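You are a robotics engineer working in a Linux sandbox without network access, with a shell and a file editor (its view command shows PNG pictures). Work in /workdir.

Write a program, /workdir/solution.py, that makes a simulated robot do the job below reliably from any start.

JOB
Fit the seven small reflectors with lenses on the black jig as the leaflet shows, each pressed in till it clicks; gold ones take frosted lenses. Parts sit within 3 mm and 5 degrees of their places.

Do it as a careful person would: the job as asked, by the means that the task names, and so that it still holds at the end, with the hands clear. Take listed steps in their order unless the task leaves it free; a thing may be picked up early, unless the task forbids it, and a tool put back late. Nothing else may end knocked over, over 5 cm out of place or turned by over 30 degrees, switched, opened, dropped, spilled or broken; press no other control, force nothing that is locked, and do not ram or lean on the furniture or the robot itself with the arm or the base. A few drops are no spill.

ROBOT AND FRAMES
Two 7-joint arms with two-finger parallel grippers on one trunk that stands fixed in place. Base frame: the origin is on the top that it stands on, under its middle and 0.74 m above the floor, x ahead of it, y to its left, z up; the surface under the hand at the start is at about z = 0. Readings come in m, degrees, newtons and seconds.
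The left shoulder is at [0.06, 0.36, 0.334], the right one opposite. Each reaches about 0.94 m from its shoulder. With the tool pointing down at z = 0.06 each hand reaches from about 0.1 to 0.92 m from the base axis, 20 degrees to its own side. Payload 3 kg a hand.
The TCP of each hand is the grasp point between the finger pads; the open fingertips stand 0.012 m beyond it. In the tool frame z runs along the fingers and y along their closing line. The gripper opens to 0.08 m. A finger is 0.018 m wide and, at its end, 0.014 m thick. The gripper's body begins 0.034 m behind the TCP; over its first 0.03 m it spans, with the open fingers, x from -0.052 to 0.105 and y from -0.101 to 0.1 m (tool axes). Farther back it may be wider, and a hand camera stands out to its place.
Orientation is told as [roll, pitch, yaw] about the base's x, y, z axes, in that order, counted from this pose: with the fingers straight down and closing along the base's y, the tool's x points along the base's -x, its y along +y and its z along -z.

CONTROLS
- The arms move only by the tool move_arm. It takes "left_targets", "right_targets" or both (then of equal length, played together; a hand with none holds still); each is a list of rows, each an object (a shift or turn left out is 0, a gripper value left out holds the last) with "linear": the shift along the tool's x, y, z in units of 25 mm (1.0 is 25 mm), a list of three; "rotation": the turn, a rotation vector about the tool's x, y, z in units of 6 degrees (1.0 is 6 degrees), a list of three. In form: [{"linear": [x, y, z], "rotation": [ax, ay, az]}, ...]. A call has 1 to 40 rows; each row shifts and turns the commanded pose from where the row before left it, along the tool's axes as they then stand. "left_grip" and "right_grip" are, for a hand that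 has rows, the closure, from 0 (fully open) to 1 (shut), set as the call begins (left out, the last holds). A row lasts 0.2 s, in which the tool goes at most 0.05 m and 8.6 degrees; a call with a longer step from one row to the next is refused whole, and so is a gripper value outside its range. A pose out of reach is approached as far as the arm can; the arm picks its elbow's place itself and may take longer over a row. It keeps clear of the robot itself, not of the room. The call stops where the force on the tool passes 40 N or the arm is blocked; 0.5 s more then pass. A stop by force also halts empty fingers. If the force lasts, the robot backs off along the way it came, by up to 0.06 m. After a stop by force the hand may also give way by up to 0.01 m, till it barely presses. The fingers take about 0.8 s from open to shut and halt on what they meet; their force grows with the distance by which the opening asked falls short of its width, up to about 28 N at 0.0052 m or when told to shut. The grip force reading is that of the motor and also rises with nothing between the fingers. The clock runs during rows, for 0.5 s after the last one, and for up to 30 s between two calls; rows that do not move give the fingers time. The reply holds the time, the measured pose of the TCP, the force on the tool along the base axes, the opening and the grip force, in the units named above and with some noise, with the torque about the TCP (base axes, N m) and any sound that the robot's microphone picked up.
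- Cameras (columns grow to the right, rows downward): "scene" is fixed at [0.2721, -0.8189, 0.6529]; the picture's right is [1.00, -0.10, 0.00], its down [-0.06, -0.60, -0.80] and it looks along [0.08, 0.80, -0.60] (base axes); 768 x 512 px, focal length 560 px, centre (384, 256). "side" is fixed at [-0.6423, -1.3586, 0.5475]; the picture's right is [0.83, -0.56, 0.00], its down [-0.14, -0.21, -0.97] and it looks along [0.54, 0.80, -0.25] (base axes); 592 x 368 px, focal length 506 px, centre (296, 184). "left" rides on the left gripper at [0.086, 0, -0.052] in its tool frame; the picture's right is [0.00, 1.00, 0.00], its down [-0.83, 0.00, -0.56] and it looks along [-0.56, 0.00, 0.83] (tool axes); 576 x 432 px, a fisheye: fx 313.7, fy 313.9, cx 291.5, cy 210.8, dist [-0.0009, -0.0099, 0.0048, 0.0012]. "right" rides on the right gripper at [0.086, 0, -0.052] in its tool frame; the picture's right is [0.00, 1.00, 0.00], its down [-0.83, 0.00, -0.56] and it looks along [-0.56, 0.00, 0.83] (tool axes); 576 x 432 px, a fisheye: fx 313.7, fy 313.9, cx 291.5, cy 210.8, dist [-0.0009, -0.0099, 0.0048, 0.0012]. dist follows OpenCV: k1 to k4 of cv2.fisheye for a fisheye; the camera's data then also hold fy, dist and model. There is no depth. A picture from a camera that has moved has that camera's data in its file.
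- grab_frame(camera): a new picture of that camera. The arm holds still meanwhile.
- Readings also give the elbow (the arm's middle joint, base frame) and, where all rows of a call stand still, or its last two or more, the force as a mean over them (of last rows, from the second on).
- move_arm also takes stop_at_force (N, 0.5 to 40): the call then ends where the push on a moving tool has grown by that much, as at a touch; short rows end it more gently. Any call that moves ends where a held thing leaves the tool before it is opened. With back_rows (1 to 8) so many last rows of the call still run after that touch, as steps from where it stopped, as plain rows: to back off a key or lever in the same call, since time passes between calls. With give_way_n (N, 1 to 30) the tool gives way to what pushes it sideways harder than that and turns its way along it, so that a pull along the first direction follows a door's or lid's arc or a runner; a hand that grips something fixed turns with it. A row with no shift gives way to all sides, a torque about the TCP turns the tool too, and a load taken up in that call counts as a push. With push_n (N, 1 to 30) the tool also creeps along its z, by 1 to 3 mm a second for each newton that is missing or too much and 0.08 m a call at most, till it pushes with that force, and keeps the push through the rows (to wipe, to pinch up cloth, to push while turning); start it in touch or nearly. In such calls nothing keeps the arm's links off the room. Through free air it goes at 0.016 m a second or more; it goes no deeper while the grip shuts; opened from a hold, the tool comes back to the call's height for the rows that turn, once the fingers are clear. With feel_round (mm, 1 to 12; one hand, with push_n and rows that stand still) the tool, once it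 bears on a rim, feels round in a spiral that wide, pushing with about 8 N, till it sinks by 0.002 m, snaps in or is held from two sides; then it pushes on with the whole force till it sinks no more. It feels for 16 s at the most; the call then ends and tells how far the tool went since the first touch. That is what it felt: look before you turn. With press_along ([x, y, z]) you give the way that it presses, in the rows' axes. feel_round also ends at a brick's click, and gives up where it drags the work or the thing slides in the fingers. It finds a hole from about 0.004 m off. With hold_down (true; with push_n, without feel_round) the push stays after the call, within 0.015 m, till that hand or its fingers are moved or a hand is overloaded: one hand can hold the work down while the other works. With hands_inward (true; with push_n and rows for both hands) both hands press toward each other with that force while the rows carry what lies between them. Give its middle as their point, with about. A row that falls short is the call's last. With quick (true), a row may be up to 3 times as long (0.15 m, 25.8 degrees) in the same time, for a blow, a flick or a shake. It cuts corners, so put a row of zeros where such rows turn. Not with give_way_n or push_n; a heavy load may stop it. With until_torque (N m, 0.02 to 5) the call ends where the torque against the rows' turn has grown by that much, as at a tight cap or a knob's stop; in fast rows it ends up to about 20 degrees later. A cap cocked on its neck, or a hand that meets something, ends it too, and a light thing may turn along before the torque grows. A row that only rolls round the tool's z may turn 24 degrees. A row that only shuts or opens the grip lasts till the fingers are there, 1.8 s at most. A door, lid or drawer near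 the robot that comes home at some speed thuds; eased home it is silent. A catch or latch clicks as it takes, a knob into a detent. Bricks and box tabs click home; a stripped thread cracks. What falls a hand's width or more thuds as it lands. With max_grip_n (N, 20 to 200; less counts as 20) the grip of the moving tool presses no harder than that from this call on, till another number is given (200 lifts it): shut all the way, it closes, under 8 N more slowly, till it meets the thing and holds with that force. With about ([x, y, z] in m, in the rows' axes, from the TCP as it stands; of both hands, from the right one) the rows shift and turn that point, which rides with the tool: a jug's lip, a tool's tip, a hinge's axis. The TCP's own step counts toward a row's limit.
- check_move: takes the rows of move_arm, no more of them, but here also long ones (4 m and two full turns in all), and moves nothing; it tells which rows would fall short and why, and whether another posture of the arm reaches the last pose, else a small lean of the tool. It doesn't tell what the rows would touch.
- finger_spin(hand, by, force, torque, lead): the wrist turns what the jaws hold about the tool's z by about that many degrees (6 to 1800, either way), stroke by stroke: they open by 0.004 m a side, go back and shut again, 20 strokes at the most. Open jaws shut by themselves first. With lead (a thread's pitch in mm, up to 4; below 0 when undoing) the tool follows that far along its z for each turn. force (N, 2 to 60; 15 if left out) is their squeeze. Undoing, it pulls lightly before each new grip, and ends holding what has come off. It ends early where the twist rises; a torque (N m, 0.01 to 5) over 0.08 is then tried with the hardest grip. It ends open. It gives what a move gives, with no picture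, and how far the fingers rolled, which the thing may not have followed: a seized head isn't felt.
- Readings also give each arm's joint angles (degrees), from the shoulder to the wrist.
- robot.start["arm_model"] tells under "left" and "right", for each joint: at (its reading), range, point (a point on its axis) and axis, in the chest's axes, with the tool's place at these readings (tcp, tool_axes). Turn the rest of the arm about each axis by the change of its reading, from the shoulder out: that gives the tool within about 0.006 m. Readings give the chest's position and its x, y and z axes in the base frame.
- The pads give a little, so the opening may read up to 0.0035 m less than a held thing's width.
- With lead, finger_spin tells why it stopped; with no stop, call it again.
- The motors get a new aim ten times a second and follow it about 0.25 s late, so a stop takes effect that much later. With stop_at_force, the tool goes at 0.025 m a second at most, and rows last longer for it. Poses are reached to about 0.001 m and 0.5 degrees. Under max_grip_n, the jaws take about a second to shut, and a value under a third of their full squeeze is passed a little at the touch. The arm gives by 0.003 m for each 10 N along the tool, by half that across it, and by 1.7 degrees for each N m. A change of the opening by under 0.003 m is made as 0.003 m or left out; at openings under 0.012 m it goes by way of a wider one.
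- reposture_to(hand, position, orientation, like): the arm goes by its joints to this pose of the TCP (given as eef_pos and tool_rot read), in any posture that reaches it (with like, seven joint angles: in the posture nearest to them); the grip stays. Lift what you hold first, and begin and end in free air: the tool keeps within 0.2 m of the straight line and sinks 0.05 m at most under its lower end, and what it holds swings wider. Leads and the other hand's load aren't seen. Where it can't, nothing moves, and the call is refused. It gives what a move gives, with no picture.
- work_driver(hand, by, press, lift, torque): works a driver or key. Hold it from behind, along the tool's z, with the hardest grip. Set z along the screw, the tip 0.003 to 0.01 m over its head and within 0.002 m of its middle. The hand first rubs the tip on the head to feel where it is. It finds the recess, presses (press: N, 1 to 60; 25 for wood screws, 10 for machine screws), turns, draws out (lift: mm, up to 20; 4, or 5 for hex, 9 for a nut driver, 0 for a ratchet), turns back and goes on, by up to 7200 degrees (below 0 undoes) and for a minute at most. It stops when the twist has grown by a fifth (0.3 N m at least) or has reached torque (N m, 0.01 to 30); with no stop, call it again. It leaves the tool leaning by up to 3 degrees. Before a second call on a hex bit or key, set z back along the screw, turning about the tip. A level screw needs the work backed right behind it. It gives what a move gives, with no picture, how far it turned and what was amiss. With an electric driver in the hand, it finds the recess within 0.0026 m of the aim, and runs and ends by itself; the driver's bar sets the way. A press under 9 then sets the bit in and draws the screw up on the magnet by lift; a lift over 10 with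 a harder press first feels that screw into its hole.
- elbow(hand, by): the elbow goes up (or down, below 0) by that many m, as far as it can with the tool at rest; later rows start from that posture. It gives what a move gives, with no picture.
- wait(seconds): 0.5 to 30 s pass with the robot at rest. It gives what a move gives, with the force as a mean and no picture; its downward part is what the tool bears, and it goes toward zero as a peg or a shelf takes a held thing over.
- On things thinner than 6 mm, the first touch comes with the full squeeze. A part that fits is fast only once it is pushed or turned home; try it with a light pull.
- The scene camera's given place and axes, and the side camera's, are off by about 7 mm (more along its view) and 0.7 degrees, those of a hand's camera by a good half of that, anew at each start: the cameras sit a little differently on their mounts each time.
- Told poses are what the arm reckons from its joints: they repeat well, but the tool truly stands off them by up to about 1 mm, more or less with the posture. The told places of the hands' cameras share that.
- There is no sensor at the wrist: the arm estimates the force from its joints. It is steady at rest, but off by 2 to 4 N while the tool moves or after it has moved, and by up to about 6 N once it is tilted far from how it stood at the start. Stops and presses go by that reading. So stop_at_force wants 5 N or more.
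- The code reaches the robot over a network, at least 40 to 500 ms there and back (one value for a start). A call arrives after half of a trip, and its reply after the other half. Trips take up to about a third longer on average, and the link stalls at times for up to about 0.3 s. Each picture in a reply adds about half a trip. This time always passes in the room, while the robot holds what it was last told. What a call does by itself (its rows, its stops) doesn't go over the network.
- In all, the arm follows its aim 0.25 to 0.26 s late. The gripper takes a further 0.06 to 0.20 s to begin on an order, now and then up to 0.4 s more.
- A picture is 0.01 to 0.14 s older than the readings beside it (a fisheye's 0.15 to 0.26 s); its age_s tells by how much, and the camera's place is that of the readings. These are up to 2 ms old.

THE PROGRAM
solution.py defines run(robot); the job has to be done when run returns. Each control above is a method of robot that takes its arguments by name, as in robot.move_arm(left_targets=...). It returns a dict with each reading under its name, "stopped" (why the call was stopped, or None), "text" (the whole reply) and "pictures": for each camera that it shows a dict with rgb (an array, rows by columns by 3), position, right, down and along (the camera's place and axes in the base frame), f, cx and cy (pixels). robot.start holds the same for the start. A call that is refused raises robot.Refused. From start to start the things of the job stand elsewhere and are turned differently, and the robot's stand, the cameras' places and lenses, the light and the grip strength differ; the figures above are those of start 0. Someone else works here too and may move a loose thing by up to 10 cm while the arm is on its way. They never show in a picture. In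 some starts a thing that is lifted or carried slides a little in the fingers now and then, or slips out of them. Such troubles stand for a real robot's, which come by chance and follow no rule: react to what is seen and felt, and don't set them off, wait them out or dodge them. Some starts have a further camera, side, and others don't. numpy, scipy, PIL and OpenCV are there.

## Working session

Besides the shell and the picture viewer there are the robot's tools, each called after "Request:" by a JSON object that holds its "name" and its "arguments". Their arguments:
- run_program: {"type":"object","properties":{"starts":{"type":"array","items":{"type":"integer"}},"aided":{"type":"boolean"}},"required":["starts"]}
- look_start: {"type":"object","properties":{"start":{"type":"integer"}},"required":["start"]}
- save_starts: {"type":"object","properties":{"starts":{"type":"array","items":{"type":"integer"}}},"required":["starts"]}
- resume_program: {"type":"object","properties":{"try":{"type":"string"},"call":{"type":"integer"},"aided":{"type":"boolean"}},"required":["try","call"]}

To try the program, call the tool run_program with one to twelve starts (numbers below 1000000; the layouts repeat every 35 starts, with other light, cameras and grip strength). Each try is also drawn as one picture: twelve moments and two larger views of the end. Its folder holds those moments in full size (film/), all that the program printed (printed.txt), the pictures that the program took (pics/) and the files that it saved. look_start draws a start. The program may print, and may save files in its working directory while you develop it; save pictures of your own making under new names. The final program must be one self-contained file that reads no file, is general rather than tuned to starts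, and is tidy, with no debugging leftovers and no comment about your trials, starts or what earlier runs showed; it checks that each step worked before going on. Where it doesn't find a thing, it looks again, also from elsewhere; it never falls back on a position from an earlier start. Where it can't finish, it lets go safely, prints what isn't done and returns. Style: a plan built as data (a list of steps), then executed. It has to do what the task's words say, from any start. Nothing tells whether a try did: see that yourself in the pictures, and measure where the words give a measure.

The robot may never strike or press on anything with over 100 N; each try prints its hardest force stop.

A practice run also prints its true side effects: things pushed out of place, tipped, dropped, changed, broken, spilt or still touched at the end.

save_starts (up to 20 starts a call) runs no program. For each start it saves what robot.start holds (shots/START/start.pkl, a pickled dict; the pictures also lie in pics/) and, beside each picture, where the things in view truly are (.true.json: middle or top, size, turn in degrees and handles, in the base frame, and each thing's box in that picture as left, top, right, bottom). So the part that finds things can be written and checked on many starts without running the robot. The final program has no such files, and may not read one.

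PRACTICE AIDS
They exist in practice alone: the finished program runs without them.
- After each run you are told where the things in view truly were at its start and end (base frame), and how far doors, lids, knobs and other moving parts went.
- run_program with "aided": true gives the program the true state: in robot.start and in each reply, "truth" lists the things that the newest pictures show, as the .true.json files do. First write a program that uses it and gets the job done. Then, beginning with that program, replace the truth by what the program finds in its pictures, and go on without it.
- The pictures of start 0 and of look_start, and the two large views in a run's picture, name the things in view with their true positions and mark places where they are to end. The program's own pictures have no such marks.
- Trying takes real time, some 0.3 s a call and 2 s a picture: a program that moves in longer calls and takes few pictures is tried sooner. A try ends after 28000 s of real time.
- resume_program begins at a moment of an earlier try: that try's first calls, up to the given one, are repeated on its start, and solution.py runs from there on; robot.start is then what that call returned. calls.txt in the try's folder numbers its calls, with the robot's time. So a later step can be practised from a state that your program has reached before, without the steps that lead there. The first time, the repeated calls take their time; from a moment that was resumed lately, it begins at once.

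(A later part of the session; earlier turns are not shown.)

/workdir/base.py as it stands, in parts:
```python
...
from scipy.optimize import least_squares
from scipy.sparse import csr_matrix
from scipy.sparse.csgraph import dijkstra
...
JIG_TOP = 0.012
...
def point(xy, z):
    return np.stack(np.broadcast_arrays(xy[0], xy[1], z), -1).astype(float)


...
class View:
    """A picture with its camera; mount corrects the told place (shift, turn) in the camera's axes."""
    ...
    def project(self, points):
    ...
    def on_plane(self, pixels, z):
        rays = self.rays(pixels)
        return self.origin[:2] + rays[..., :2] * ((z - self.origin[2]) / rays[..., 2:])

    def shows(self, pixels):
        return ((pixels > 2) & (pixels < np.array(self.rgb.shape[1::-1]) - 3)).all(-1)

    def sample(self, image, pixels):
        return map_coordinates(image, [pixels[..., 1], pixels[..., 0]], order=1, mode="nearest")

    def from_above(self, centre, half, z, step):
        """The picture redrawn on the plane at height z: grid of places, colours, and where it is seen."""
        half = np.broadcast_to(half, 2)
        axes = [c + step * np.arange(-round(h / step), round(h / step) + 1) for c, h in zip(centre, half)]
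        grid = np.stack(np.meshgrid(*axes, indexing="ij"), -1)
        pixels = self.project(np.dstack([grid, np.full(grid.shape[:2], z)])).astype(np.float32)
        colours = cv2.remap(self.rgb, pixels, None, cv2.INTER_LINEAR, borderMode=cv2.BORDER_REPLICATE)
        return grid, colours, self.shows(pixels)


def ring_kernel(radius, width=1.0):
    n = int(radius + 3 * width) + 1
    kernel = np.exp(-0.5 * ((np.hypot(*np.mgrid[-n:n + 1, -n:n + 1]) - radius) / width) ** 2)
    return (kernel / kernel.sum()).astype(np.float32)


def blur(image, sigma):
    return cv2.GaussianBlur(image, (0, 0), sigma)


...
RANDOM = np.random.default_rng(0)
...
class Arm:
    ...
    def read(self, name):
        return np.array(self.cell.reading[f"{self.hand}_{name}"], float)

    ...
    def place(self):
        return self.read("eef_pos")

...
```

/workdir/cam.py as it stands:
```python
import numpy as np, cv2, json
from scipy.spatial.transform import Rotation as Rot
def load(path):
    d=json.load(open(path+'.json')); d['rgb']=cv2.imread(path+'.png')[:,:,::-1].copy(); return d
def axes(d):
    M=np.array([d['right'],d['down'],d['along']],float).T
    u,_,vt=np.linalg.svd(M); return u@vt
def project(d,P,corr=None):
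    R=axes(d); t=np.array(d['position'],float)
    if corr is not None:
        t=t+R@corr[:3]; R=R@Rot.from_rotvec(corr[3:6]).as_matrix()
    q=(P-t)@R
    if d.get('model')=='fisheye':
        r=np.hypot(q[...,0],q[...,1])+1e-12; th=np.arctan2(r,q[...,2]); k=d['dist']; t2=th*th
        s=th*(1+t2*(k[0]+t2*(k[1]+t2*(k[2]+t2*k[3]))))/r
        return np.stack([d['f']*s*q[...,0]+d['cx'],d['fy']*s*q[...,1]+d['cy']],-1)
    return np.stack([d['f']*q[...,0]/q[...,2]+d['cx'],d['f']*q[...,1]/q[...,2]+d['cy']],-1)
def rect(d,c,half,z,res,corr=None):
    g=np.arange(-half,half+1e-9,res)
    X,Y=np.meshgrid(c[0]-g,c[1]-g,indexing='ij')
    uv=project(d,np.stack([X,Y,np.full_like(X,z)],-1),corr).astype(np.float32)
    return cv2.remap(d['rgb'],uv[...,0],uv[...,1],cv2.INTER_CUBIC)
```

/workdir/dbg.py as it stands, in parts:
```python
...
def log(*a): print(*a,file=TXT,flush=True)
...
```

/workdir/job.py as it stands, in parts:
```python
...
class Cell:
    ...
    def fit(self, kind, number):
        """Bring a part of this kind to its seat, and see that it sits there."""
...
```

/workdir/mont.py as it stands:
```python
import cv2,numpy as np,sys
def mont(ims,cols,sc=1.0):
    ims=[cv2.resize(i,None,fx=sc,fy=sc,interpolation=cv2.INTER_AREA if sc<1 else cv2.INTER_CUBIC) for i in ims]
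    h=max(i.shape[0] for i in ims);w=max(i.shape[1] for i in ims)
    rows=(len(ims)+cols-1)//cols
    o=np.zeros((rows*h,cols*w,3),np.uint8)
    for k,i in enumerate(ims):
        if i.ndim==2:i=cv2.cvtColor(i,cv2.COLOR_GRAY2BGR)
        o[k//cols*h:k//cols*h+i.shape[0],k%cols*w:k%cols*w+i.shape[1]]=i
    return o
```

```bash
cd /workdir; for s in 36 38 43; do echo "== $s"; grep -B7 -A3 TROUBLE runs/023_start$s/log.txt | cut -c1-190; done; for s in 36 38 40 43; do echo; echo == $s; grep -h "HELD\|REFUSED" runs/023_start$s/log.txt | cut -c1-200 | tr '\n' ';' | sed 's/HELD//g; s/  */ /g'; done
```

```text
== 36
48 swing<_swing t 104.7 [0.4203, 0.48, 0.2401] [-0.2, 25.1, -0.1] F [1.1, 1.7, 0.7] op 0.08 0.1   J [  88   28 -106  138   17   75  -34]
49 look_from<search t 106.1 [0.4203, 0.48, 0.2401] [-0.2, 25.0, -0.1] F [1.2, 1.7, 0.7] op 0.08 0.1   J [  88   28 -106  138   17   75  -34]
LOOK 10 look_from<search
51 swing<_swing t 110.2 [0.3482, 0.4144, 0.0575] [-0.2, -0.1, 75.1] F [1.1, 0.2, 0.7] op 0.08 0.0   J [ 74  19 -65 166  73  18  14]
52 set_opening<take t 112.3 [0.3483, 0.4143, 0.058] [-0.2, 0.0, 74.9] F [0.9, 0.1, 0.7] op 0.0678 0.2   J [ 74  18 -66 166  72  18  14]
53 take<fit t 113.8 [0.3483, 0.4143, 0.058] [-0.2, 0.0, 74.9] F [0.9, 0.1, 0.6] op 0.0678 0.0   J [ 74  18 -66 166  72  18  14]
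LOOK 11 take<fit
TROUBLE frosted 2 the frosted lens is no longer where it was
55 set_opening<let_go t 115.4 [0.3483, 0.4143, 0.058] [-0.2, 0.0, 74.9] F [0.9, 0.1, 0.7] op 0.0678 0.0   J [ 74  18 -66 166  72  18  14]
56 let_go<fit t 116.4 [0.3483, 0.4143, 0.058] [-0.2, 0.0, 74.9] F [0.9, 0.1, 0.7] op 0.0678 0.1   J [ 74  18 -66 166  72  18  14]
57 set_opening<let_go t 117.7 [0.3483, 0.4143, 0.058] [-0.2, 0.0, 74.9] F [0.9, 0.2, 0.7] op 0.08 0.0   J [ 74  18 -66 166  72  18  14]
== 38
112 set_opening<let_go t 199.5 [0.3549, 0.1103, 0.0573] [-0.1, 10.1, 90.2] F [1.3, 0.4, 0.0] op 0.0795 0.0   J [ 96  20 -46 153  78  21  68]
113 fit<_run_code t 200.9 [0.3549, 0.1102, 0.0573] [-0.1, 10.1, 90.2] F [1.5, 0.5, 0.0] op 0.0795 0.0   J [ 96  20 -46 153  78  21  68]
LOOK 19 fit<_run_code
115 swing<_swing t 205.3 [0.3041, 0.2655, 0.0583] [-0.1, 20.0, 15.0] F [2.5, 0.2, -0.5] op 0.0795 0.1   J [100  14 -74 165  48  37  -5]
116 set_opening<take t 206.8 [0.3042, 0.2653, 0.0583] [0.0, 20.0, 15.1] F [2.6, 0.3, -0.4] op 0.0698 0.0   J [100  14 -74 165  48  37  -5]
117 take<fit t 208.2 [0.3042, 0.2653, 0.0583] [0.0, 20.0, 15.1] F [2.6, 0.2, -0.5] op 0.0698 0.1   J [100  14 -74 165  48  37  -5]
LOOK 20 take<fit
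TROUBLE clear 4 the clear lens is no longer where it was
119 set_opening<let_go t 210.0 [0.3042, 0.2653, 0.0583] [0.0, 20.0, 15.1] F [2.5, 0.2, -0.5] op 0.0698 0.0   J [100  14 -74 165  48  37  -5]
120 let_go<fit t 211.1 [0.3042, 0.2653, 0.0583] [0.0, 20.0, 15.1] F [2.7, 0.2, -0.6] op 0.0698 0.1   J [100  14 -74 165  48  37  -5]
121 set_opening<let_go t 212.4 [0.3042, 0.2653, 0.0582] [0.0, 20.0, 15.1] F [2.5, 0.3, -0.5] op 0.0798 0.1   J [100  14 -74 165  48  37  -5]
== 43
115 take<fit t 198.4 [0.3549, 0.2126, 0.0583] [0.0, 20.0, -59.9] F [-0.6, 1.5, -0.9] op 0.0676 0.1   J [ 65  11 -33 156  -6  32 -23]
LOOK 20 take<fit
117 take<fit t 200.5 [0.3517, 0.2181, 0.0387] [0.0, 20.0, -59.9] F [0.9, 0.5, -1.8] op 0.0676 0.0   J [ 64  15 -31 157  -3  28 -25]
118 lower<take t 202.8 [0.3482, 0.2239, 0.0198] [0.0, 20.0, -59.9] F [-0.3, -0.3, 0.5] op 0.0676 0.0   J [ 61  19 -28 157   0  24 -27]
119 set_opening<take t 204.5 [0.3483, 0.2241, 0.0198] [0.0, 20.0, -59.9] F [-0.2, -0.2, 0.4] op 0.0536 18.0   J [ 61  19 -28 157   0  24 -27]
120 take<fit t 205.6 [0.3484, 0.2242, 0.0272] [0.0, 20.0, -59.9] F [1.9, -0.4, -0.4] op 0.0536 18.2   J [ 62  17 -30 157  -2  25 -26]
121 take<fit t 207.1 [0.355, 0.213, 0.0586] [0.0, 20.0, -59.9] F [-0.7, -0.6, -2.1] op 0.054 0.4   J [ 64  11 -33 156  -6  32 -23]
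TROUBLE clear 4 the lens slipped out
122 set_opening<let_go t 208.4 [0.3551, 0.2125, 0.0582] [0.0, 20.0, -59.9] F [-0.8, 0.0, -1.2] op 0.0676 0.2   J [ 64  11 -33 156  -6  32 -23]
123 let_go<fit t 209.5 [0.3551, 0.2125, 0.0582] [0.0, 20.0, -59.9] F [-1.0, -0.1, -1.1] op 0.0676 0.1   J [ 64  11 -33 156  -6  32 -23]
124 set_opening<let_go t 211.0 [0.3551, 0.2125, 0.0581] [0.0, 20.0, -59.9] F [-0.9, -0.2, -1.3] op 0.0796 0.0   J [ 64  11 -33 156  -6  32 -23]
--
194 swing<_swing t 321.4 [0.3521, 0.3541, 0.0586] [-0.2, 20.0, -30.1] F [-1.4, 0.5, -0.8] op 0.0796 0.2   J [ 65  11 -56 162   3  30 -25]
195 set_opening<take t 322.9 [0.3525, 0.354, 0.0585] [-0.2, 20.1, -30.1] F [-1.4, 0.7, -1.2] op 0.0676 0.0   J [ 65  11 -56 162   4  30 -26]
196 take<fit t 324.3 [0.3525, 0.354, 0.0585] [-0.2, 20.1, -30.1] F [-1.3, 0.7, -1.2] op 0.0676 0.1   J [ 65  11 -56 162   4  30 -26]
LOOK 31 take<fit
198 take<fit t 326.4 [0.3455, 0.3577, 0.0388] [-0.2, 20.1, -30.1] F [-0.7, 1.1, 0.1] op 0.0676 0.0   J [ 59  16 -48 163  12  26 -31]
199 lower<take t 328.7 [0.3415, 0.3606, 0.0203] [-0.2, 20.1, -30.1] F [-0.7, 0.3, -0.1] op 0.0676 0.1   J [ 53  20 -40 162  18  23 -35]
200 set_opening<take t 331.8 [0.3412, 0.3607, 0.02] [-0.2, 20.1, -30.1] F [-0.8, 0.3, -0.1] op 0.0 10.4   J [ 53  20 -40 162  18  23 -35]
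TROUBLE clear 5 the fingers missed the lens
201 set_opening<let_go t 333.5 [0.3412, 0.3606, 0.0199] [-0.2, 20.1, -30.1] F [-0.7, 0.2, 0.2] op 0.068 0.0   J [ 53  20 -40 162  18  23 -35]
202 let_go<fit t 335.0 [0.341, 0.3603, 0.0583] [-0.2, 20.0, -30.2] F [-0.6, 1.0, 0.4] op 0.068 0.1   J [ 68  10 -61 164   2  29 -25]
203 set_opening<let_go t 336.3 [0.3415, 0.3602, 0.0584] [-0.2, 20.1, -30.1] F [0.1, 0.6, -0.1] op 0.08 0.0   J [ 68  10 -60 164   2  29 -25]
--
HELD [-0.1  0.2 -2.7] 1
250 hold_over<press_in t 414.8 [0.3559, 0.0607, 0.1001] [0.0, 30.0, -44.8] F [1.7, 1.0, -1.3] op 0.0192 26.1   J [ 69  21 -20 131  60  44  46]
251 hold_over<press_in t 416.2 [0.3555, 0.0602, 0.0707] [0.0, 30.0, -44.9] F [1.4, 1.3, -2.1] op 0.0192 26.3   J [ 68  25 -18 130  63  43  42]
252 press_in<fit t 417.7 [0.3552, 0.0604, 0.071] [0.0, 30.0, -44.9] F [1.7, 1.4, -2.4] op 0.0192 25.7   J [ 68  25 -18 130  63  43  42]
LOOK 39 press_in<fit
HELD [-0.4 -0.2 -2.4] 1
254 lower<set_down t 421.0 [0.3565, 0.0598, 0.0599] [0.0, 30.0, -44.8] F [2.0, 1.0, -1.4] op 0.0192 25.7 STOP ): the force on the tool changed by as muc  J [ 67  27 -18 129  64  42  41]
TROUBLE gold 0 the reflector met the rim of its lens
255 put_back<fit t 422.9 [0.3564, 0.0595, 0.1] [0.0, 30.0, -44.8] F [1.6, 1.4, -3.0] op 0.0192 26.2   J [ 68  21 -19 131  59  44  46]
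256 swing<_swing t 424.8 [0.3653, -0.0154, 0.1] [1.2, 24.3, -25.5] F [-0.1, 0.0, -0.9] op 0.0192 26.0   J [ 66  16 -23 137  44  45  34]
257 swing<_swing t 427.1 [0.3323, -0.233, 0.1002] [0.1, 30.1, 29.8] F [0.2, 1.3, -2.4] op 0.0192 25.6   J [ 70   5 -43 153   2  53  -5]

== 36
 [ 0.4 -0.5 -0.3] 0; [ 0.2 -0.2 -0.3] 0; [ 0.5 -0.3 0.3] 0; [ 0.5 -0. -0.1] 0; [ 0.6 -0.3 1.2] 0; [ 0.5 -0.5 0. ] 0; [ 0.6 -0.4 -0.2] 0; [ 0.2 -0.7 0.3] 0; [ 0.1 -0.1 -0.1] 0; [-0.2 0.1 -0.3] 0; [0.2 0.3 0.1] 0; [ 0.2 -0.4 -0.2] 0; [ 0.2 -0.7 0.2] 0; [ 0.3 -0.1 -0.2] 0; [-0.1 0.4 -0.3] 0; [ 0.1 -0.1 0.2] 0; [-0.2 -0.1 0.2] 0; [0.7 0. 0. ] 0; [ 0.8 0.1 -0.2] 0; [-0.6 0.5 0.2] 0; [ 0.3 -0.2 0. ] 0;
== 38
 [ 0. -0. -0.2] 0; [ 0.3 -0.3 0.3] 0; [ 0.5 -0.2 -0.3] 0; [ 0. -0.3 0.9] 0; [-1. -0.3 0.3] 0; [ 0.2 -0.5 -0.3] 0; [ 0.1 -0.3 0.3] 0; [ 0.2 -0.3 -0.4] 0; [ 0.2 -0.1 0.1] 0; [0.2 0.1 0.2] 0; [ 0.1 0.1 -0.4] 0; [0.1 0.3 0.1] 0; [ 0.4 -0.3 -0.1] 0; [-0.5 -0. 0.4] 0; [ 0.1 -0.4 0.4] 0; [-0.2 0. 0.5] 0; [-0.6 0.1 -0.3] 0; [-0.3 -0.2 0.3] 0; [-0.6 -0.2 0.4] 0; [-1. 0.5 -0. ] 0; [-1.1 0. -0.4] 0;
== 40
 [ 0.3 0.3 -0.1] 0; [0. 1. 0.3] 0; [-0.5 0.4 -0. ] 0; [ 0.9 0. -0.3] 0; [-0.1 0.3 -0.3] 0; [ 0.2 -0.3 0.2] 0; [ 0.3 0.4 -0.1] 0; [-1.3 0.6 -0. ] 0; [-2. 0.8 0.6] 0; [-0.7 0.2 -0.3] 1; [-0.3 -0.4 0.5] 1; [-0.6 0.4 0.6] 0; [-0.6 0.5 0.5] 0; [-1.2 0.8 0.3] 0; [-0.4 0.6 0.7] 0; [-0.9 0.3 0.5] 0; [-0. 0.6 0.6] 0; [-1. 0.2 0.1] 0; [-0.5 0.1 0.4] 0; [-0. 0.2 0.3] 0; [-0.2 0. 0.6] 0;
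== 43
 [-0.4 -0.7 -0.1] 0; [-0.3 -0.7 -0.1] 0; [-0.8 -0.3 -0.3] 0; [-0.2 -0.4 0.4] 0; [-0.5 -1. -0.4] 0; [-0.6 -0.8 -0.4] 0; [-0.4 0.4 -0.2] 0; [-0.1 0.2 -2.7] 1; [-0.4 -0.2 -2.4] 1; [ 0. 0.3 -0.8] 0; [ 0. 0.6 -0.7] 0; [ 0.5 -0.2 0.1] 0; [ 0.1 -0.6 -0.6] 0; [ 0.6 -0. 0.1] 0; [ 0.9 0.1 -0.3] 0; [ 0.4 -0.4 0.4] 1; [-0.3 -0.8 0.5] 1; [ 0.1 -0. 0. ] 0; [ 0.1 0.4 -0.1] 0; [ 0.2 -0. 0.3] 0; [ 0.2 -0.7 -0.1] 0; [ 0. -1. 0.] 0; [-0.1 -0.2 -0.2] 0;
```

```bash
cd /workdir && cat > mv.py <<'EOF'
import pickle,sys,numpy as np
for run in sys.argv[1:]:
    L=pickle.load(open(run+'/log.pkl','rb'));seen=[]
    print(run)
    for k,e in enumerate(L):
        for t in e['truth'] or []:
            if 'small' not in t['name']: continue
            c=np.array(t['centre'])
            if np.linalg.norm(c[:2]-e['place'][:2])<0.03 and c[2]>0.025 and e['held'] is not None: continue
            if any(n==t['name'] and np.linalg.norm(c-p)<0.003 for n,p in seen): continue
            seen.append((t['name'],c))
            onseat=e['jig'] is not None and abs(c[:2]-e['jig'][:2]).max()<0.085 and t['tilt']==0
            if k>10 and not onseat: print('  ',k,e['tag'],t['name'],c,t['tilt'])
EOF
python mv.py runs/023_start36 runs/023_start38 runs/023_start43; ls runs/023_start43/pics | head -8; ls runs/023_start43/pics | wc -l
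```

```text
runs/023_start36
   11 take<fit small frosted lens [0.378 0.418 0.008] 0
runs/023_start38
   20 take<fit small clear lens [0.319 0.273 0.008] 0
runs/023_start43
   21 look_from<search small clear lens [0.354 0.211 0.008] 0
   32 look_from<search small clear lens [0.307 0.38  0.008] 0
000_left.json
000_left.png
000_right.json
000_right.png
000_scene.json
000_scene.png
000_side.json
000_side.png
146
```

```bash
cd /workdir && cat > data.py <<'EOF'
"""python data.py runs/X...: copies the hand pictures of these runs to ds/ and indexes them in all.pkl"""
import pickle,glob,json,sys,os,shutil,numpy as np
def entries(run):
    log=pickle.load(open(run+'/log.pkl','rb'))
    files={h:sorted(glob.glob(f'{run}/pics/*_{h}.json'),key=lambda f:int(f.split('/')[-1].split('_')[0])) for h in ('left','right')}
    files={h:[f for f in fs if not f.split('/')[-1].startswith('000_')] for h,fs in files.items()}
    final={}
    for e in log: final[e['hand']]=(e['mount'],e['jig'])
    for n,e in enumerate(log):
        fs=files[e['hand']]
        for k,f in enumerate(fs):
            if np.allclose(json.load(open(f))['position'],e['position']):
                e['file']=f[:-5];del fs[:k+1];break
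        else: continue
        e['run']=run.split('/')[1];e['n']=n
        e['mount'],e['jig']=final[e['hand']]
        yield e
if __name__=='__main__':
    ALL=pickle.load(open('all2.pkl','rb')) if os.path.exists('all2.pkl') else []
    for r in sys.argv[1:]:
        name=r.split('/')[1];ALL=[e for e in ALL if e['run']!=name];os.makedirs('ds/'+name,exist_ok=True)
        for e in entries(r):
            f=f"ds/{name}/{e['n']}"
            for x in('.png','.json'): shutil.copy(e['file']+x,f+x)
            e['file']=f;ALL.append(e)
    pickle.dump(ALL,open('all2.pkl','wb'));print(len(ALL))
EOF
python data.py runs/023_start* && sed -i "s/all.pkl/all2.pkl/" per.py && python - <<'EOF'
import sys;sys.path.insert(0,'/workdir')
from per import *
import collections
print(collections.Counter((e['hand'],e['tag']) for e in ALL))
for r in sorted({e['run'] for e in ALL}):
    print(r,{e['hand']:np.round(e['jig']*1000,1) for e in ALL if e['run']==r})
ims=[]
for h,tag,k in (('left','look_from<search',0),('right','look_from<search',1),('right','press_in<fit',0),('right','press_in<fit',23),('right','fit<_run_code',9),('right','fit<_run_code',27)):
    e=[e for e in ALL if e['hand']==h and e['tag']==tag][k];ims.append(cv2.imread(e['file']+'.png'))
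cv2.imwrite('v/a.png',mont(ims,3,0.9))
EOF
```

```text
256
Counter({('right', 'press_in<fit'): 58, ('left', 'take<fit'): 32, ('right', 'take<fit'): 29, ('left', 'lay_lens<fit'): 28, ('left', 'fit<_run_code'): 28, ('right', 'fit<_run_code'): 28, ('right', 'look_from<calibrate'): 20, ('left', 'look_from<calibrate'): 20, ('left', 'look_from<search'): 8, ('right', 'look_from<search'): 5})
023_start36 {'right': array([355. , 180.1,  12. ,   1.2]), 'left': array([354.8, 180.2,  12. ,   0.6])}
023_start38 {'right': array([355.1,  29.8,  12. ,   0.2]), 'left': array([355.1,  30.2,  12. ,   0.7])}
023_start40 {'right': array([355.9, -70.2,  12. ,  -2.1]), 'left': array([354.9, -70.2,  12. ,   0.3])}
023_start43 {'right': array([354.5, -19.6,  12. ,  -1. ]), 'left': array([355.4, -19.4,  12. ,   0.2])}
```

View /workdir/v/a.png

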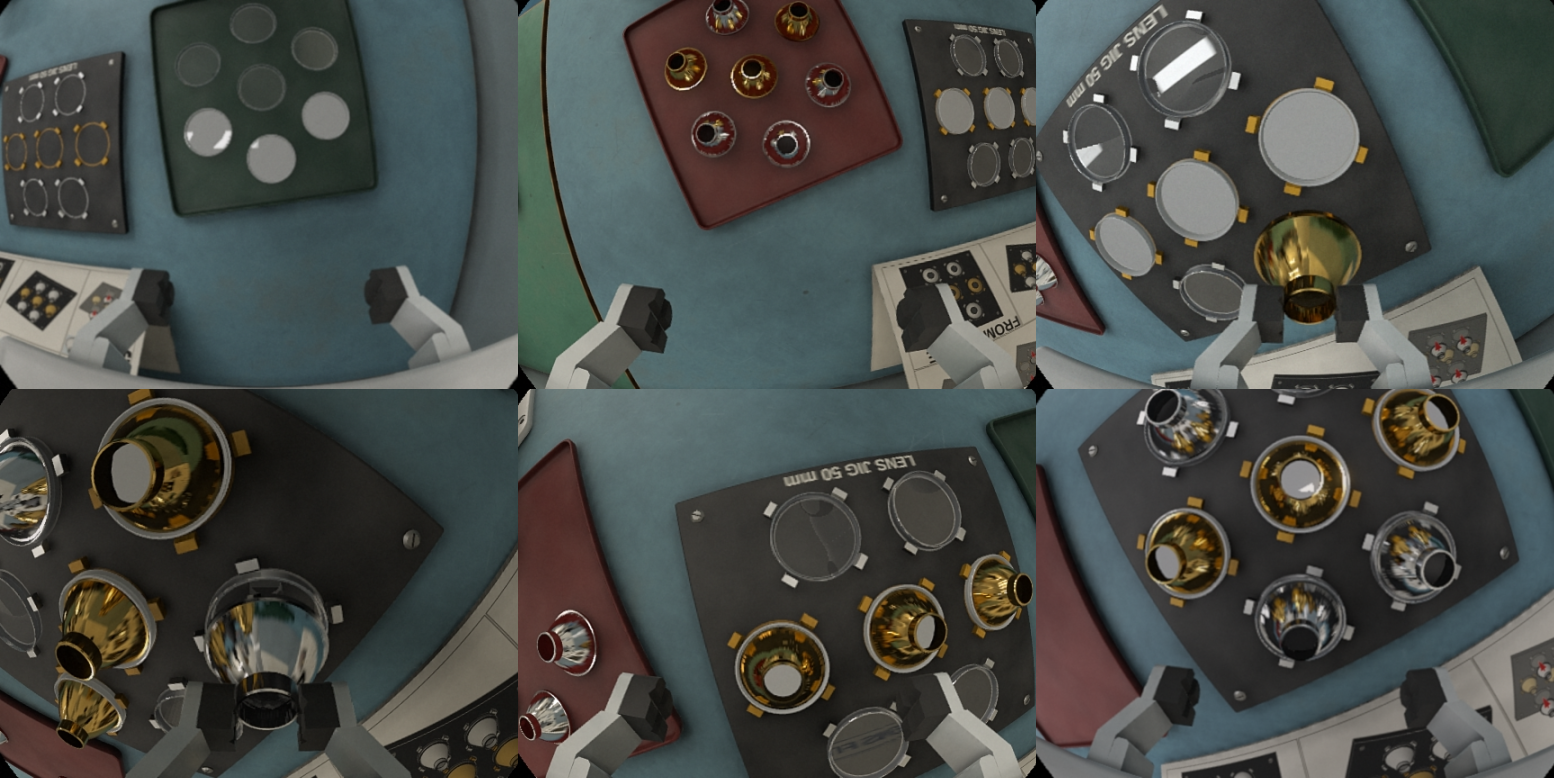

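```bash
cd /workdir && cat > ds.py <<'EOF'
from base import *
import cam,pickle,sys,time,collections
from mont import mont
np.set_printoptions(linewidth=200,suppress=True,precision=3)
ALL=pickle.load(open('all2.pkl','rb'))
H={'lens':0.008,'reflector':0.034}
def getview(e): return View(cam.load(e['file']),e['mount'])
def things(e,name):
    true=np.round((e['jig'][:2]-[0.005,0])/0.01)*0.01+[0.005,0];off=np.r_[e['jig'][:2]-true,0]
    return [(t['name'].split()[1],np.array(t['centre'])-[0,0,H[name]/2]+off,t['tilt']) for t in e['truth'] if 'small' in t['name'] and name in t['name']]
def target(e,name):
    th=things(e,name)
    if not th: return None
    aim=e['place'].copy()
    if e['tag'].startswith('take'): aim=e['place']+e['axes'][:,2]*((0.0175 if name=='lens' else 0.044)-e['place'][2])/e['axes'][2,2]
    if e['tag'].startswith('press') and name=='lens': aim=aim-0.045*np.cross(e['axes'][:,1],[0,0,1])
    t=min(th,key=lambda t:np.linalg.norm(t[1][:2]-aim[:2]))
    return t if np.linalg.norm(t[1][:2]-aim[:2])<0.02 else None
def crop(e,v,foot,circles=(),half=80,sc=2,gain=1.5):
    c=v.project(foot+[0,0,0.012]).round().astype(int)
    im=cv2.copyMakeBorder(cv2.imread(e['file']+'.png'),300,300,300,300,0)[c[1]+300-half:c[1]+300+half,c[0]+300-half:c[0]+300+half]
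    im=cv2.resize((255*np.clip(im/255*gain,0,1)**0.8).astype(np.uint8),None,fx=sc,fy=sc,interpolation=cv2.INTER_CUBIC)
    for pts in circles:
        for p in (v.project(pts)-c+half+.5)*sc-.5: cv2.circle(im,tuple((p*16).round().astype(int)),12,(0,255,0),-1,cv2.LINE_AA,4)
    return im
EOF
cat > e3.py <<'EOF'
from ds import *
A=np.radians(np.arange(0,360,7.5));U=np.c_[np.cos(A),np.sin(A),0*A]
def field(view,sigma,reach,floor,ch):
    down,right=np.gradient(blur(np.log(view.rgb[...,ch].mean(-1)+20),sigma))
    return np.dstack([right,down])/np.sqrt(cv2.dilate(right**2+down**2,np.ones((reach,reach)))+floor**2)[...,None]
def resp(view,F,circles,foot):
    px=view.project(foot+np.array([U*r+[0,0,z] for r,z in circles])).astype(np.float32)
    t=np.roll(px,1,1)-np.roll(px,-1,1);t/=np.linalg.norm(t,axis=-1,keepdims=True)+1e-9
    f=cv2.remap(F,px,None,cv2.INTER_LINEAR)
    n=f[...,0]*t[...,1]-f[...,1]*t[...,0];a=(f*t).sum(-1)
    return n.mean(1),(abs(n)-abs(a)).mean(1)
rs=np.r_[np.arange(6,13,.2),np.arange(20,29,.2)];zs=np.r_[np.arange(37,23,-.4),np.arange(9,-3,-.4)]
rr,zz=np.meshgrid(rs/1000,zs/1000);C=np.c_[rr.ravel(),zz.ravel()]
acc=collections.defaultdict(list)
for e in ALL:
    if e['hand']!='right' or e['tag'][:3] not in('tak','fit'): continue
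    t=target(e,'reflector')
    if not t: continue
    v=getview(e);k=t[0]+(' tray' if t[1][2]<0.005 else ' jig')
    acc[k].append([r.reshape(rr.shape) for r in resp(v,field(v,.7,9,.012,[0,1]),C,t[1])])
out=[]
for m in (0,1):
  for k in sorted(acc):
    a=np.mean(acc[k],0)[m];print(k,len(acc[k]),m,a.max(),a.min())
    im=cv2.resize(cv2.applyColorMap(np.clip(a/0.45*127+128,0,255).astype(np.uint8),cv2.COLORMAP_JET),None,fx=5,fy=6,interpolation=cv2.INTER_NEAREST)
    for i,r in enumerate(rs):
        if i%5==0: cv2.line(im,(i*5+2,0),(i*5+2,700),(0,0,0));cv2.putText(im,'%d'%round(r),(i*5+3,12),0,.35,(0,0,0))
    for i,z in enumerate(zs):
        if i%5==0: cv2.line(im,(0,i*6+3),(720,i*6+3),(0,0,0));cv2.putText(im,'%d'%round(z),(178,i*6+2),0,.4,(0,0,0))
    cv2.putText(im,k,(220,100),0,.6,(0,0,0));out.append(im)
cv2.imwrite('v/a.png',mont(out,4))
EOF
python e3.py; python - <<'EOF'
import pickle,numpy as np
L=pickle.load(open('/workdir/layouts.pkl','rb'))
for key in('lens','refl'):
    P=np.array([np.r_[t['centre'][0],t['centre'][1]-l['jig'][1],t['centre'][1]] for l in (L.values() if isinstance(L,dict) else L) for t in l['things'] if key in t['name'] and 'small' in t['name']])
    print(key,P.min(0),P.max(0),P.mean(0))
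EOF
```

```text
gold jig 12 0 0.4963322 -0.6598321
gold tray 13 0 0.6393481 -0.3247577
silver jig 16 0 0.49869514 -0.42522454
silver tray 16 0 0.58603406 -0.4196123
gold jig 12 1 0.6288708 -0.071694106
gold tray 13 1 0.57603264 0.012041426
silver jig 16 1 0.45038518 -0.059390534
silver tray 16 1 0.52366996 0.004005066
lens [0.199 0.199 0.131] [0.466 0.413 0.583] [0.31589796 0.30143265 0.34774694]
refl [ 0.145 -0.415 -0.42 ] [ 0.497 -0.187 -0.009] [ 0.30000408 -0.29718776 -0.25087347]
```

View /workdir/v/a.png

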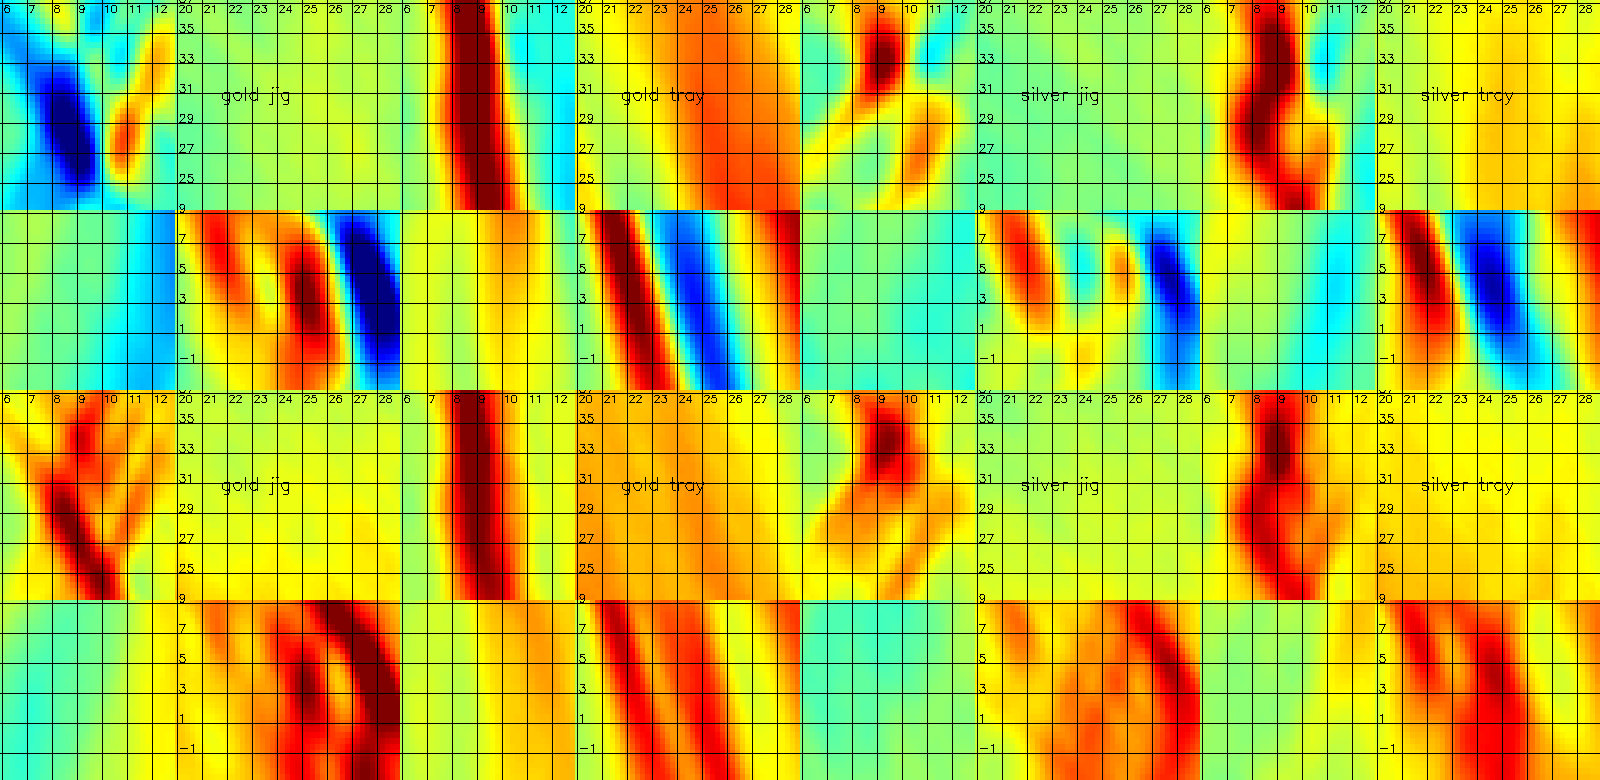

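```bash
cd /workdir && cat > parts.py <<'EOF'


# ---------------------------------------------------------------- the parts

class Shape(NamedTuple):
    name: str
    hand: str
    edges: np.ndarray  # Circles that show: radius, height (mm); weights for brightening outward, for any edge.
    profile: tuple  # Heights over the foot, and the radius at each.
    levels: tuple  # The heights that its foot may rest at, the likeliest first.
    tip_height: float  # Of the fingertips over its foot, in the grip.
    width: float
    opening: float
    squeeze: float
    hover: float
    seat_height: float  # Of its foot over the jig, laid in but not pressed.
    seat_yaws: range
    stand_off: float


LENS = Shape(
    name="lens", hand="left",
    edges=np.array([(27.4, 7.6, -1, 0), (25.7, 7.3, .4, 0), (25, 2.4, -.6, 0), (23.8, 2.2, .4, 0), (27.4, 0, -.5, 0)]),
    profile=((0, 0.008), (0.0275, 0.0275)), levels=(0.004, 0, JIG_TOP), tip_height=0.0013, width=0.054,
    opening=0.068, squeeze=20, hover=0.058, seat_height=0, seat_yaws=range(-180, 180, 90), stand_off=0)
REFLECTOR = Shape(
    name="reflector", hand="right",
    edges=np.array([(8.9, 33.7, .5, 1), (10.7, 33.7, -.5, 0), (22.3, 3, .6, 0), (24.9, 2.5, -.3, .6)]),
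    profile=((0, 0.012, 0.026, 0.034), (0.025, 0.021, 0.011, 0.01)), levels=(0.004, 0, JIG_TOP, JIG_TOP + 0.003),
    tip_height=0.0268, width=0.02, opening=0.08, squeeze=200, hover=0.1, seat_height=0.0034,
    seat_yaws=range(-180, 180, 15), stand_off=0.045)
SHAPES = {"frosted": LENS, "clear": LENS, "gold": REFLECTOR, "silver": REFLECTOR}
CIRCLE = np.array([[np.cos(angle), np.sin(angle), 0] for angle in np.radians(np.arange(0, 360, 7.5))])


def slopes(shade, sigma, reach, floor):
    """The gradient along columns and rows, as a share of the strongest edge nearby."""
    down, right = np.gradient(blur(shade, sigma))
    return np.dstack([right, down]) / np.sqrt(cv2.dilate(right ** 2 + down ** 2, np.ones((reach, reach))) + floor ** 2)[..., None]


def likeness(view, field, shape, poses):
    """How well the picture's edges fit a part at each pose: rows of its foot and its turns about x and y."""
    circles = np.array([CIRCLE * radius + [0, 0, height] for radius, height in shape.edges[:, :2] / 1000])
    turns = Rotation.from_rotvec(np.c_[poses[:, 3:], np.zeros(len(poses))]).as_matrix()
    pixels = view.project(poses[:, None, None, :3] + circles @ turns.transpose(0, 2, 1)[:, None]).astype(np.float32)
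    tangent = np.roll(pixels, 1, 2) - np.roll(pixels, -1, 2)
    tangent /= np.linalg.norm(tangent, axis=-1, keepdims=True) + 1e-9
    slope = cv2.remap(field, pixels.reshape(len(poses), -1, 2), None, cv2.INTER_LINEAR).reshape(pixels.shape)
    outward = slope[..., 0] * tangent[..., 1] - slope[..., 1] * tangent[..., 0]
    across = abs(outward) - abs((slope * tangent).sum(-1))
    return (outward.mean(2) @ shape.edges[:, 2] + across.mean(2) @ shape.edges[:, 3]) / abs(shape.edges[:, 2:]).sum()


def fit_pose(view, shape, pose, spread):
    """(likeness, pose) at its best near a pose, by drawing ever closer samples around the best ones."""
    for field, rounds, share in ((view.coarse_slopes, 3, 1), (view.fine_slopes, 7, 0.5)):
        scatter = np.diag(np.square(spread) * share ** 2)
        for _ in range(rounds):
            poses = RANDOM.multivariate_normal(pose, scatter, 16 + 8 * np.count_nonzero(spread) ** 2)
            best = poses[np.argsort(-likeness(view, field, shape, poses))[:len(poses) // 6]]
            pose, scatter = best.mean(0), 0.7 * np.cov(best.T) + 0.2 * scatter
    return likeness(view, view.fine_slopes, shape, pose[None])[0], pose


def measure(view, shape, foot, levels=None):
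    """The part that shows near this place, flat on one of the levels unless it plainly lies askew; or None."""
    fits = []
    middle = view.project(foot + [0, 0, shape.profile[0][-1] / 2])
    for rank, level in enumerate(shape.levels if levels is None else levels):
        start = view.on_plane(middle, level + shape.profile[0][-1] / 2)
        score, pose = fit_pose(view, shape, np.r_[start, level, 0, 0], [0.002, 0.002, 0, 0, 0])
        fits.append((score - 0.015 * (rank > 0), pose))
    start = max(fits, key=lambda fit: fit[0])[1] if fits else np.r_[foot, 0, 0]
    score, pose = fit_pose(view, shape, start, [0.002, 0.002, 0.002, 0.1, 0.1])
    score, pose = max(fits + [(score - 0.05 * bool(fits), pose)], key=lambda fit: fit[0])
    return Part(view, shape, pose, score) if score > LIMIT else None
LIMIT=0

def spot(view, shape, centre, half):
    """All the parts of this shape that show within half of the centre."""
    found = []
    for level in (0.004, JIG_TOP):
        votes = 0
        for radius, height, rising, any_edge in shape.edges:
            grid, colours, seen = view.from_above(centre[:2], half + 0.03, level + height / 1000, 0.001)
            slope = slopes(np.log(colours[..., 1] + 20), 0.8, 7, 0.012) @ [1, 1j] * seen
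            ring = ring_kernel(radius, 0.6)
            outward = np.exp(1j * np.arctan2(*(np.indices(ring.shape) - len(ring) // 2)))
            votes = votes - rising * fftconvolve(slope, ring / outward, "same").real
            votes += any_edge * fftconvolve(slope ** 2 / (abs(slope) + 1e-9), ring / outward ** 2, "same").real
        votes = votes / abs(shape.edges[:, 2:]).sum()
        peaks = (votes == cv2.dilate(votes, np.ones((41, 41)))) & (votes > 0.08) & (abs(grid - centre[:2]).max(-1) < half)
        found += [(vote, point(place, level)) for vote, place in zip(votes[peaks], grid[peaks])]
    parts, tried = [], []
    for vote, foot in sorted(found, key=lambda peak: -peak[0]):
        if all(np.linalg.norm(foot - other) > 0.025 for other in tried):
            tried.append(foot)
            parts.append(measure(view, shape, foot))
            if parts[-1]: parts[-1].vote=vote
    return [part for part in parts if part]


class Part:
    def __init__(self, view, shape, pose, score):
        self.view, self.shape, self.score = view, shape, score
        self.foot, self.tilt = pose[:3], np.degrees(np.hypot(*pose[3:]))
        self.seat = None

    def distance(self, place):
        return np.linalg.norm(self.foot[:2] - place[:2])

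    def colours(self, radii, heights):
        points = np.concatenate([self.foot + CIRCLE * radius + [0, 0, z] for radius, z in np.broadcast(radii, heights)])
        pixels = self.view.project(points)
        return np.stack([self.view.sample(channel, pixels) for channel in np.moveaxis(self.view.rgb, -1, 0)], -1)
EOF
python - <<'EOF'
s=open('/workdir/base.py').read()
s=s.replace('''    def from_above(self''','''    @cached_property
    def coarse_slopes(self):
        return slopes(np.log(self.rgb[..., 1] + 20), 1.4, 11, 0.008)

    @cached_property
    def fine_slopes(self):
        return slopes(np.log(self.rgb[..., 1] + 20), 0.7, 9, 0.012)

    def from_above(self''')
s=s.replace("from scipy.sparse import csr","from scipy.signal import fftconvolve\nfrom scipy.sparse import csr")
open('/workdir/base.py','w').write(s)
EOF
sed -i 's/^from base import \*/exec(open("base.py").read()+open("parts.py").read())/' ds.py
cat > e4.py <<'EOF'
from ds import *
R=[]
for e in ALL:
    if not(e['tag'].startswith('take') or e['tag'].endswith('search') or e['tag'].startswith('fit')): continue
    if e['tag'][0]!='l' and e['n']%3: continue
    shape=LENS if e['hand']=='left' else REFLECTOR
    v=getview(e);t0=time.time();far=e['tag'].endswith('search')
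    c,h=(np.array([0.32,e['place'][1]]),0.2) if far else (e['place'][:2],0.1)
    P=spot(v,shape,c,h);dt=time.time()-t0
    T=[t for t in things(e,shape.name)]
    for t in T:
        vis=v.shows(v.project(t[1]+CIRCLE*0.027+[0,0,.004])).mean()
        m=[p for p in P if p.distance(t[1])<0.012]
        if abs(t[1][:2]-c).max()<h-0.003:
            R.append(dict(k=(t[0],'jig' if t[1][2]>.008 else 'tray','far' if far else 'near'),vis=vis,p=m[0] if m else None,t=t,e=e,dt=dt))
    for p in P:
        if all(p.distance(t[1])>0.012 for t in T): R.append(dict(k=('false',shape.name,'far' if far else 'near'),p=p,e=e,vis=1,dt=dt))
for k in sorted({r['k'] for r in R}):
    r=[x for x in R if x['k']==k and x['vis']>0.99];f=[x for x in r if x['p']]
    s=np.sort([x['p'].score for x in f]);vo=np.sort([x['p'].vote for x in f])
    if k[0]=='false': print(k,len(r),'score',s[-8:],'vote',vo[-4:]);continue
    d=np.array([x['p'].foot-x['t'][1] for x in f])*1000;h=np.hypot(*d[:,:2].T)
    print(k,len(f),'/',len(r),'score',s[:3],np.median(s).round(2),'vote',vo[:2],'xy %.2f max %.1f'%(np.median(h),h.max()),'zbad',(abs(d[:,2])>1.6).sum(),'tilted',sum(x['p'].tilt>0 for x in f),'t %.1f'%np.mean([x['dt'] for x in f]))
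for r in R:
    if r['p']: r['p'].view=None;r['p'].shape=r['p'].shape.name;r['p']=r['p'].__dict__
pickle.dump(R,open('v/e4.pkl','wb'))
EOF
time OMP_NUM_THREADS=1 python e4.py
```

```text
('clear', 'jig', 'near') 12 / 12 score [0.296 0.345 0.346] 0.39 vote [0.215 0.221] xy 0.72 max 1.3 zbad 1 tilted 9 t 1.4
('clear', 'tray', 'far') 28 / 28 score [0.316 0.32  0.351] 0.39 vote [0.3   0.315] xy 0.56 max 1.2 zbad 0 tilted 0 t 5.4
('clear', 'tray', 'near') 1 / 1 score [0.446] 0.45 vote [0.281] xy 0.58 max 0.6 zbad 0 tilted 0 t 2.0
('false', 'lens', 'far') 226 score [0.16  0.161 0.161 0.162 0.163 0.165 0.173 0.175] vote [0.183 0.184 0.185 0.188]
('false', 'lens', 'near') 92 score [0.257 0.262 0.272 0.281 0.356 0.357 0.358 0.378] vote [0.185 0.194 0.195 0.204]
('false', 'reflector', 'far') 98 score [0.126 0.126 0.127 0.128 0.131 0.134 0.138 0.147] vote [0.143 0.144 0.144 0.146]
('false', 'reflector', 'near') 228 score [0.153 0.153 0.161 0.162 0.17  0.173 0.178 0.236] vote [0.17  0.172 0.174 0.225]
('frosted', 'jig', 'near') 21 / 21 score [0.239 0.248 0.249] 0.38 vote [0.196 0.201] xy 0.38 max 0.9 zbad 0 tilted 2 t 1.4
('frosted', 'tray', 'far') 15 / 15 score [0.357 0.362 0.363] 0.38 vote [0.347 0.352] xy 0.51 max 2.5 zbad 3 tilted 2 t 5.4
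('gold', 'jig', 'near') 17 / 17 score [0.133 0.135 0.215] 0.27 vote [0.149 0.153] xy 1.64 max 4.7 zbad 10 tilted 8 t 2.1
('gold', 'tray', 'far') 13 / 13 score [0.365 0.38  0.397] 0.45 vote [0.387 0.395] xy 0.55 max 4.0 zbad 2 tilted 0 t 4.0
('gold', 'tray', 'near') 8 / 8 score [0.497 0.51  0.533] 0.57 vote [0.418 0.427] xy 0.46 max 0.6 zbad 0 tilted 0 t 1.9
('silver', 'jig', 'near') 6 / 6 score [0.35  0.365 0.389] 0.41 vote [0.278 0.285] xy 1.15 max 2.5 zbad 3 tilted 5 t 2.0
('silver', 'tray', 'far') 18 / 18 score [0.436 0.439 0.451] 0.47 vote [0.41  0.436] xy 0.77 max 1.2 zbad 0 tilted 1 t 4.0
('silver', 'tray', 'near') 21 / 21 score [0.465 0.489 0.505] 0.56 vote [0.422 0.423] xy 0.47 max 1.0 zbad 0 tilted 3 t 2.1
real	2m4.359s
user	2m1.997s
sys	0m1.487s
```

```bash
cd /workdir && cat > e5.py <<'EOF'
from ds import *
R=pickle.load(open('v/e4.pkl','rb'))
def show(rs):
    ims=[]
    for r in rs:
        p=r['p'];e=r['e'];v=getview(e);sh=LENS if p['shape']=='lens' else REFLECTOR
        im=crop(e,v,p['foot'],[p['foot']+CIRCLE[::3]*sh.edges[0,0]/1000+[0,0,sh.edges[0,1]/1000]],half=75,sc=1.5)
        cv2.putText(im,'%s %.2f z%.1f t%.0f'%(r['k'][0],p['score'],p['foot'][2]*1000,p['tilt']),(2,14),0,.5,(0,255,255));ims.append(im)
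    return ims
F=sorted([r for r in R if r['k'][0]=='false'],key=lambda r:-r['p']['score'])[:14]
G=[r for r in R if r['k'][0]!='false' and r['p'] and r['vis']>.99 and r['p']['tilt']>0][::3][:7]
G+=sorted([r for r in R if r['k'][0]!='false' and r['p'] and r['vis']>.99],key=lambda r:r['p']['score'])[:7]
cv2.imwrite('v/a.png',mont(show(F)+show(G),7))
EOF
python e5.py
```

```text
(no output)
```

View /workdir/v/a.png

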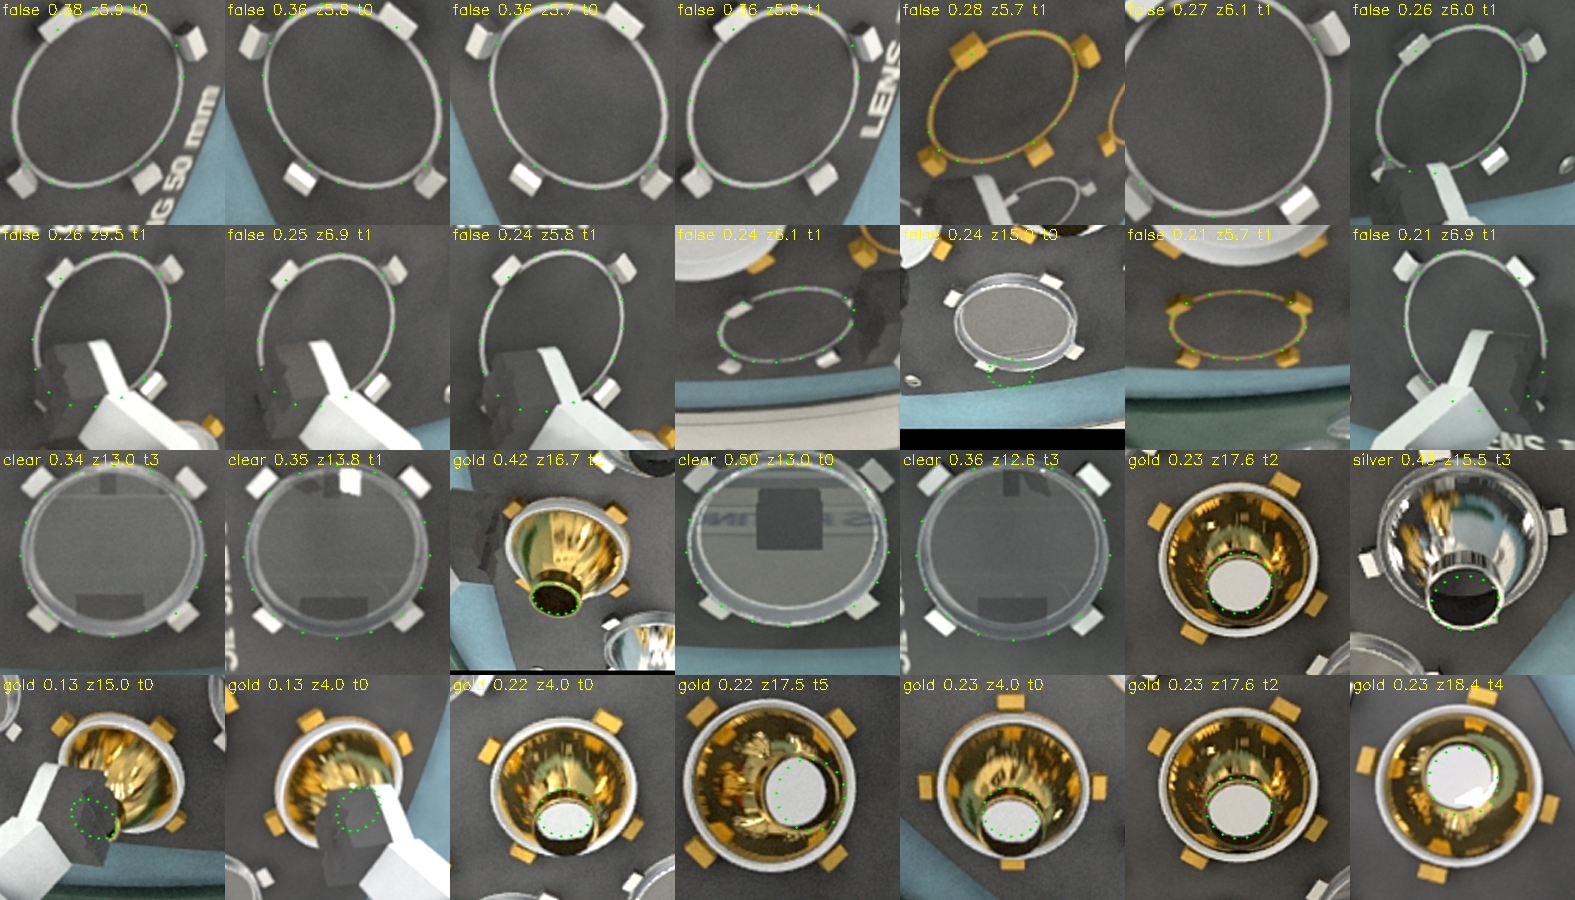

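```bash
cd /workdir && python - <<'EOF'
from ds import *
e=[e for e in ALL if e['hand']=='left' and 'calib' in e['tag']][1];v=getview(e)
g,c,s=v.from_above(e['jig'][:2],0.14,0.012,0.0005)
im=np.clip(c[...,::-1]*1.5,0,255).astype(np.uint8).copy()
for k in range(0,561,40): cv2.line(im,(k,0),(k,8),(0,255,0));cv2.putText(im,str((k-280)//2),(k-8,20),0,.35,(0,255,0));cv2.line(im,(0,k),(8,k),(0,255,0));cv2.putText(im,str((k-280)//2),(10,k+4),0,.35,(0,255,0))
cv2.imwrite('v/a.png',im)
EOF
```

```text
(no output)
```

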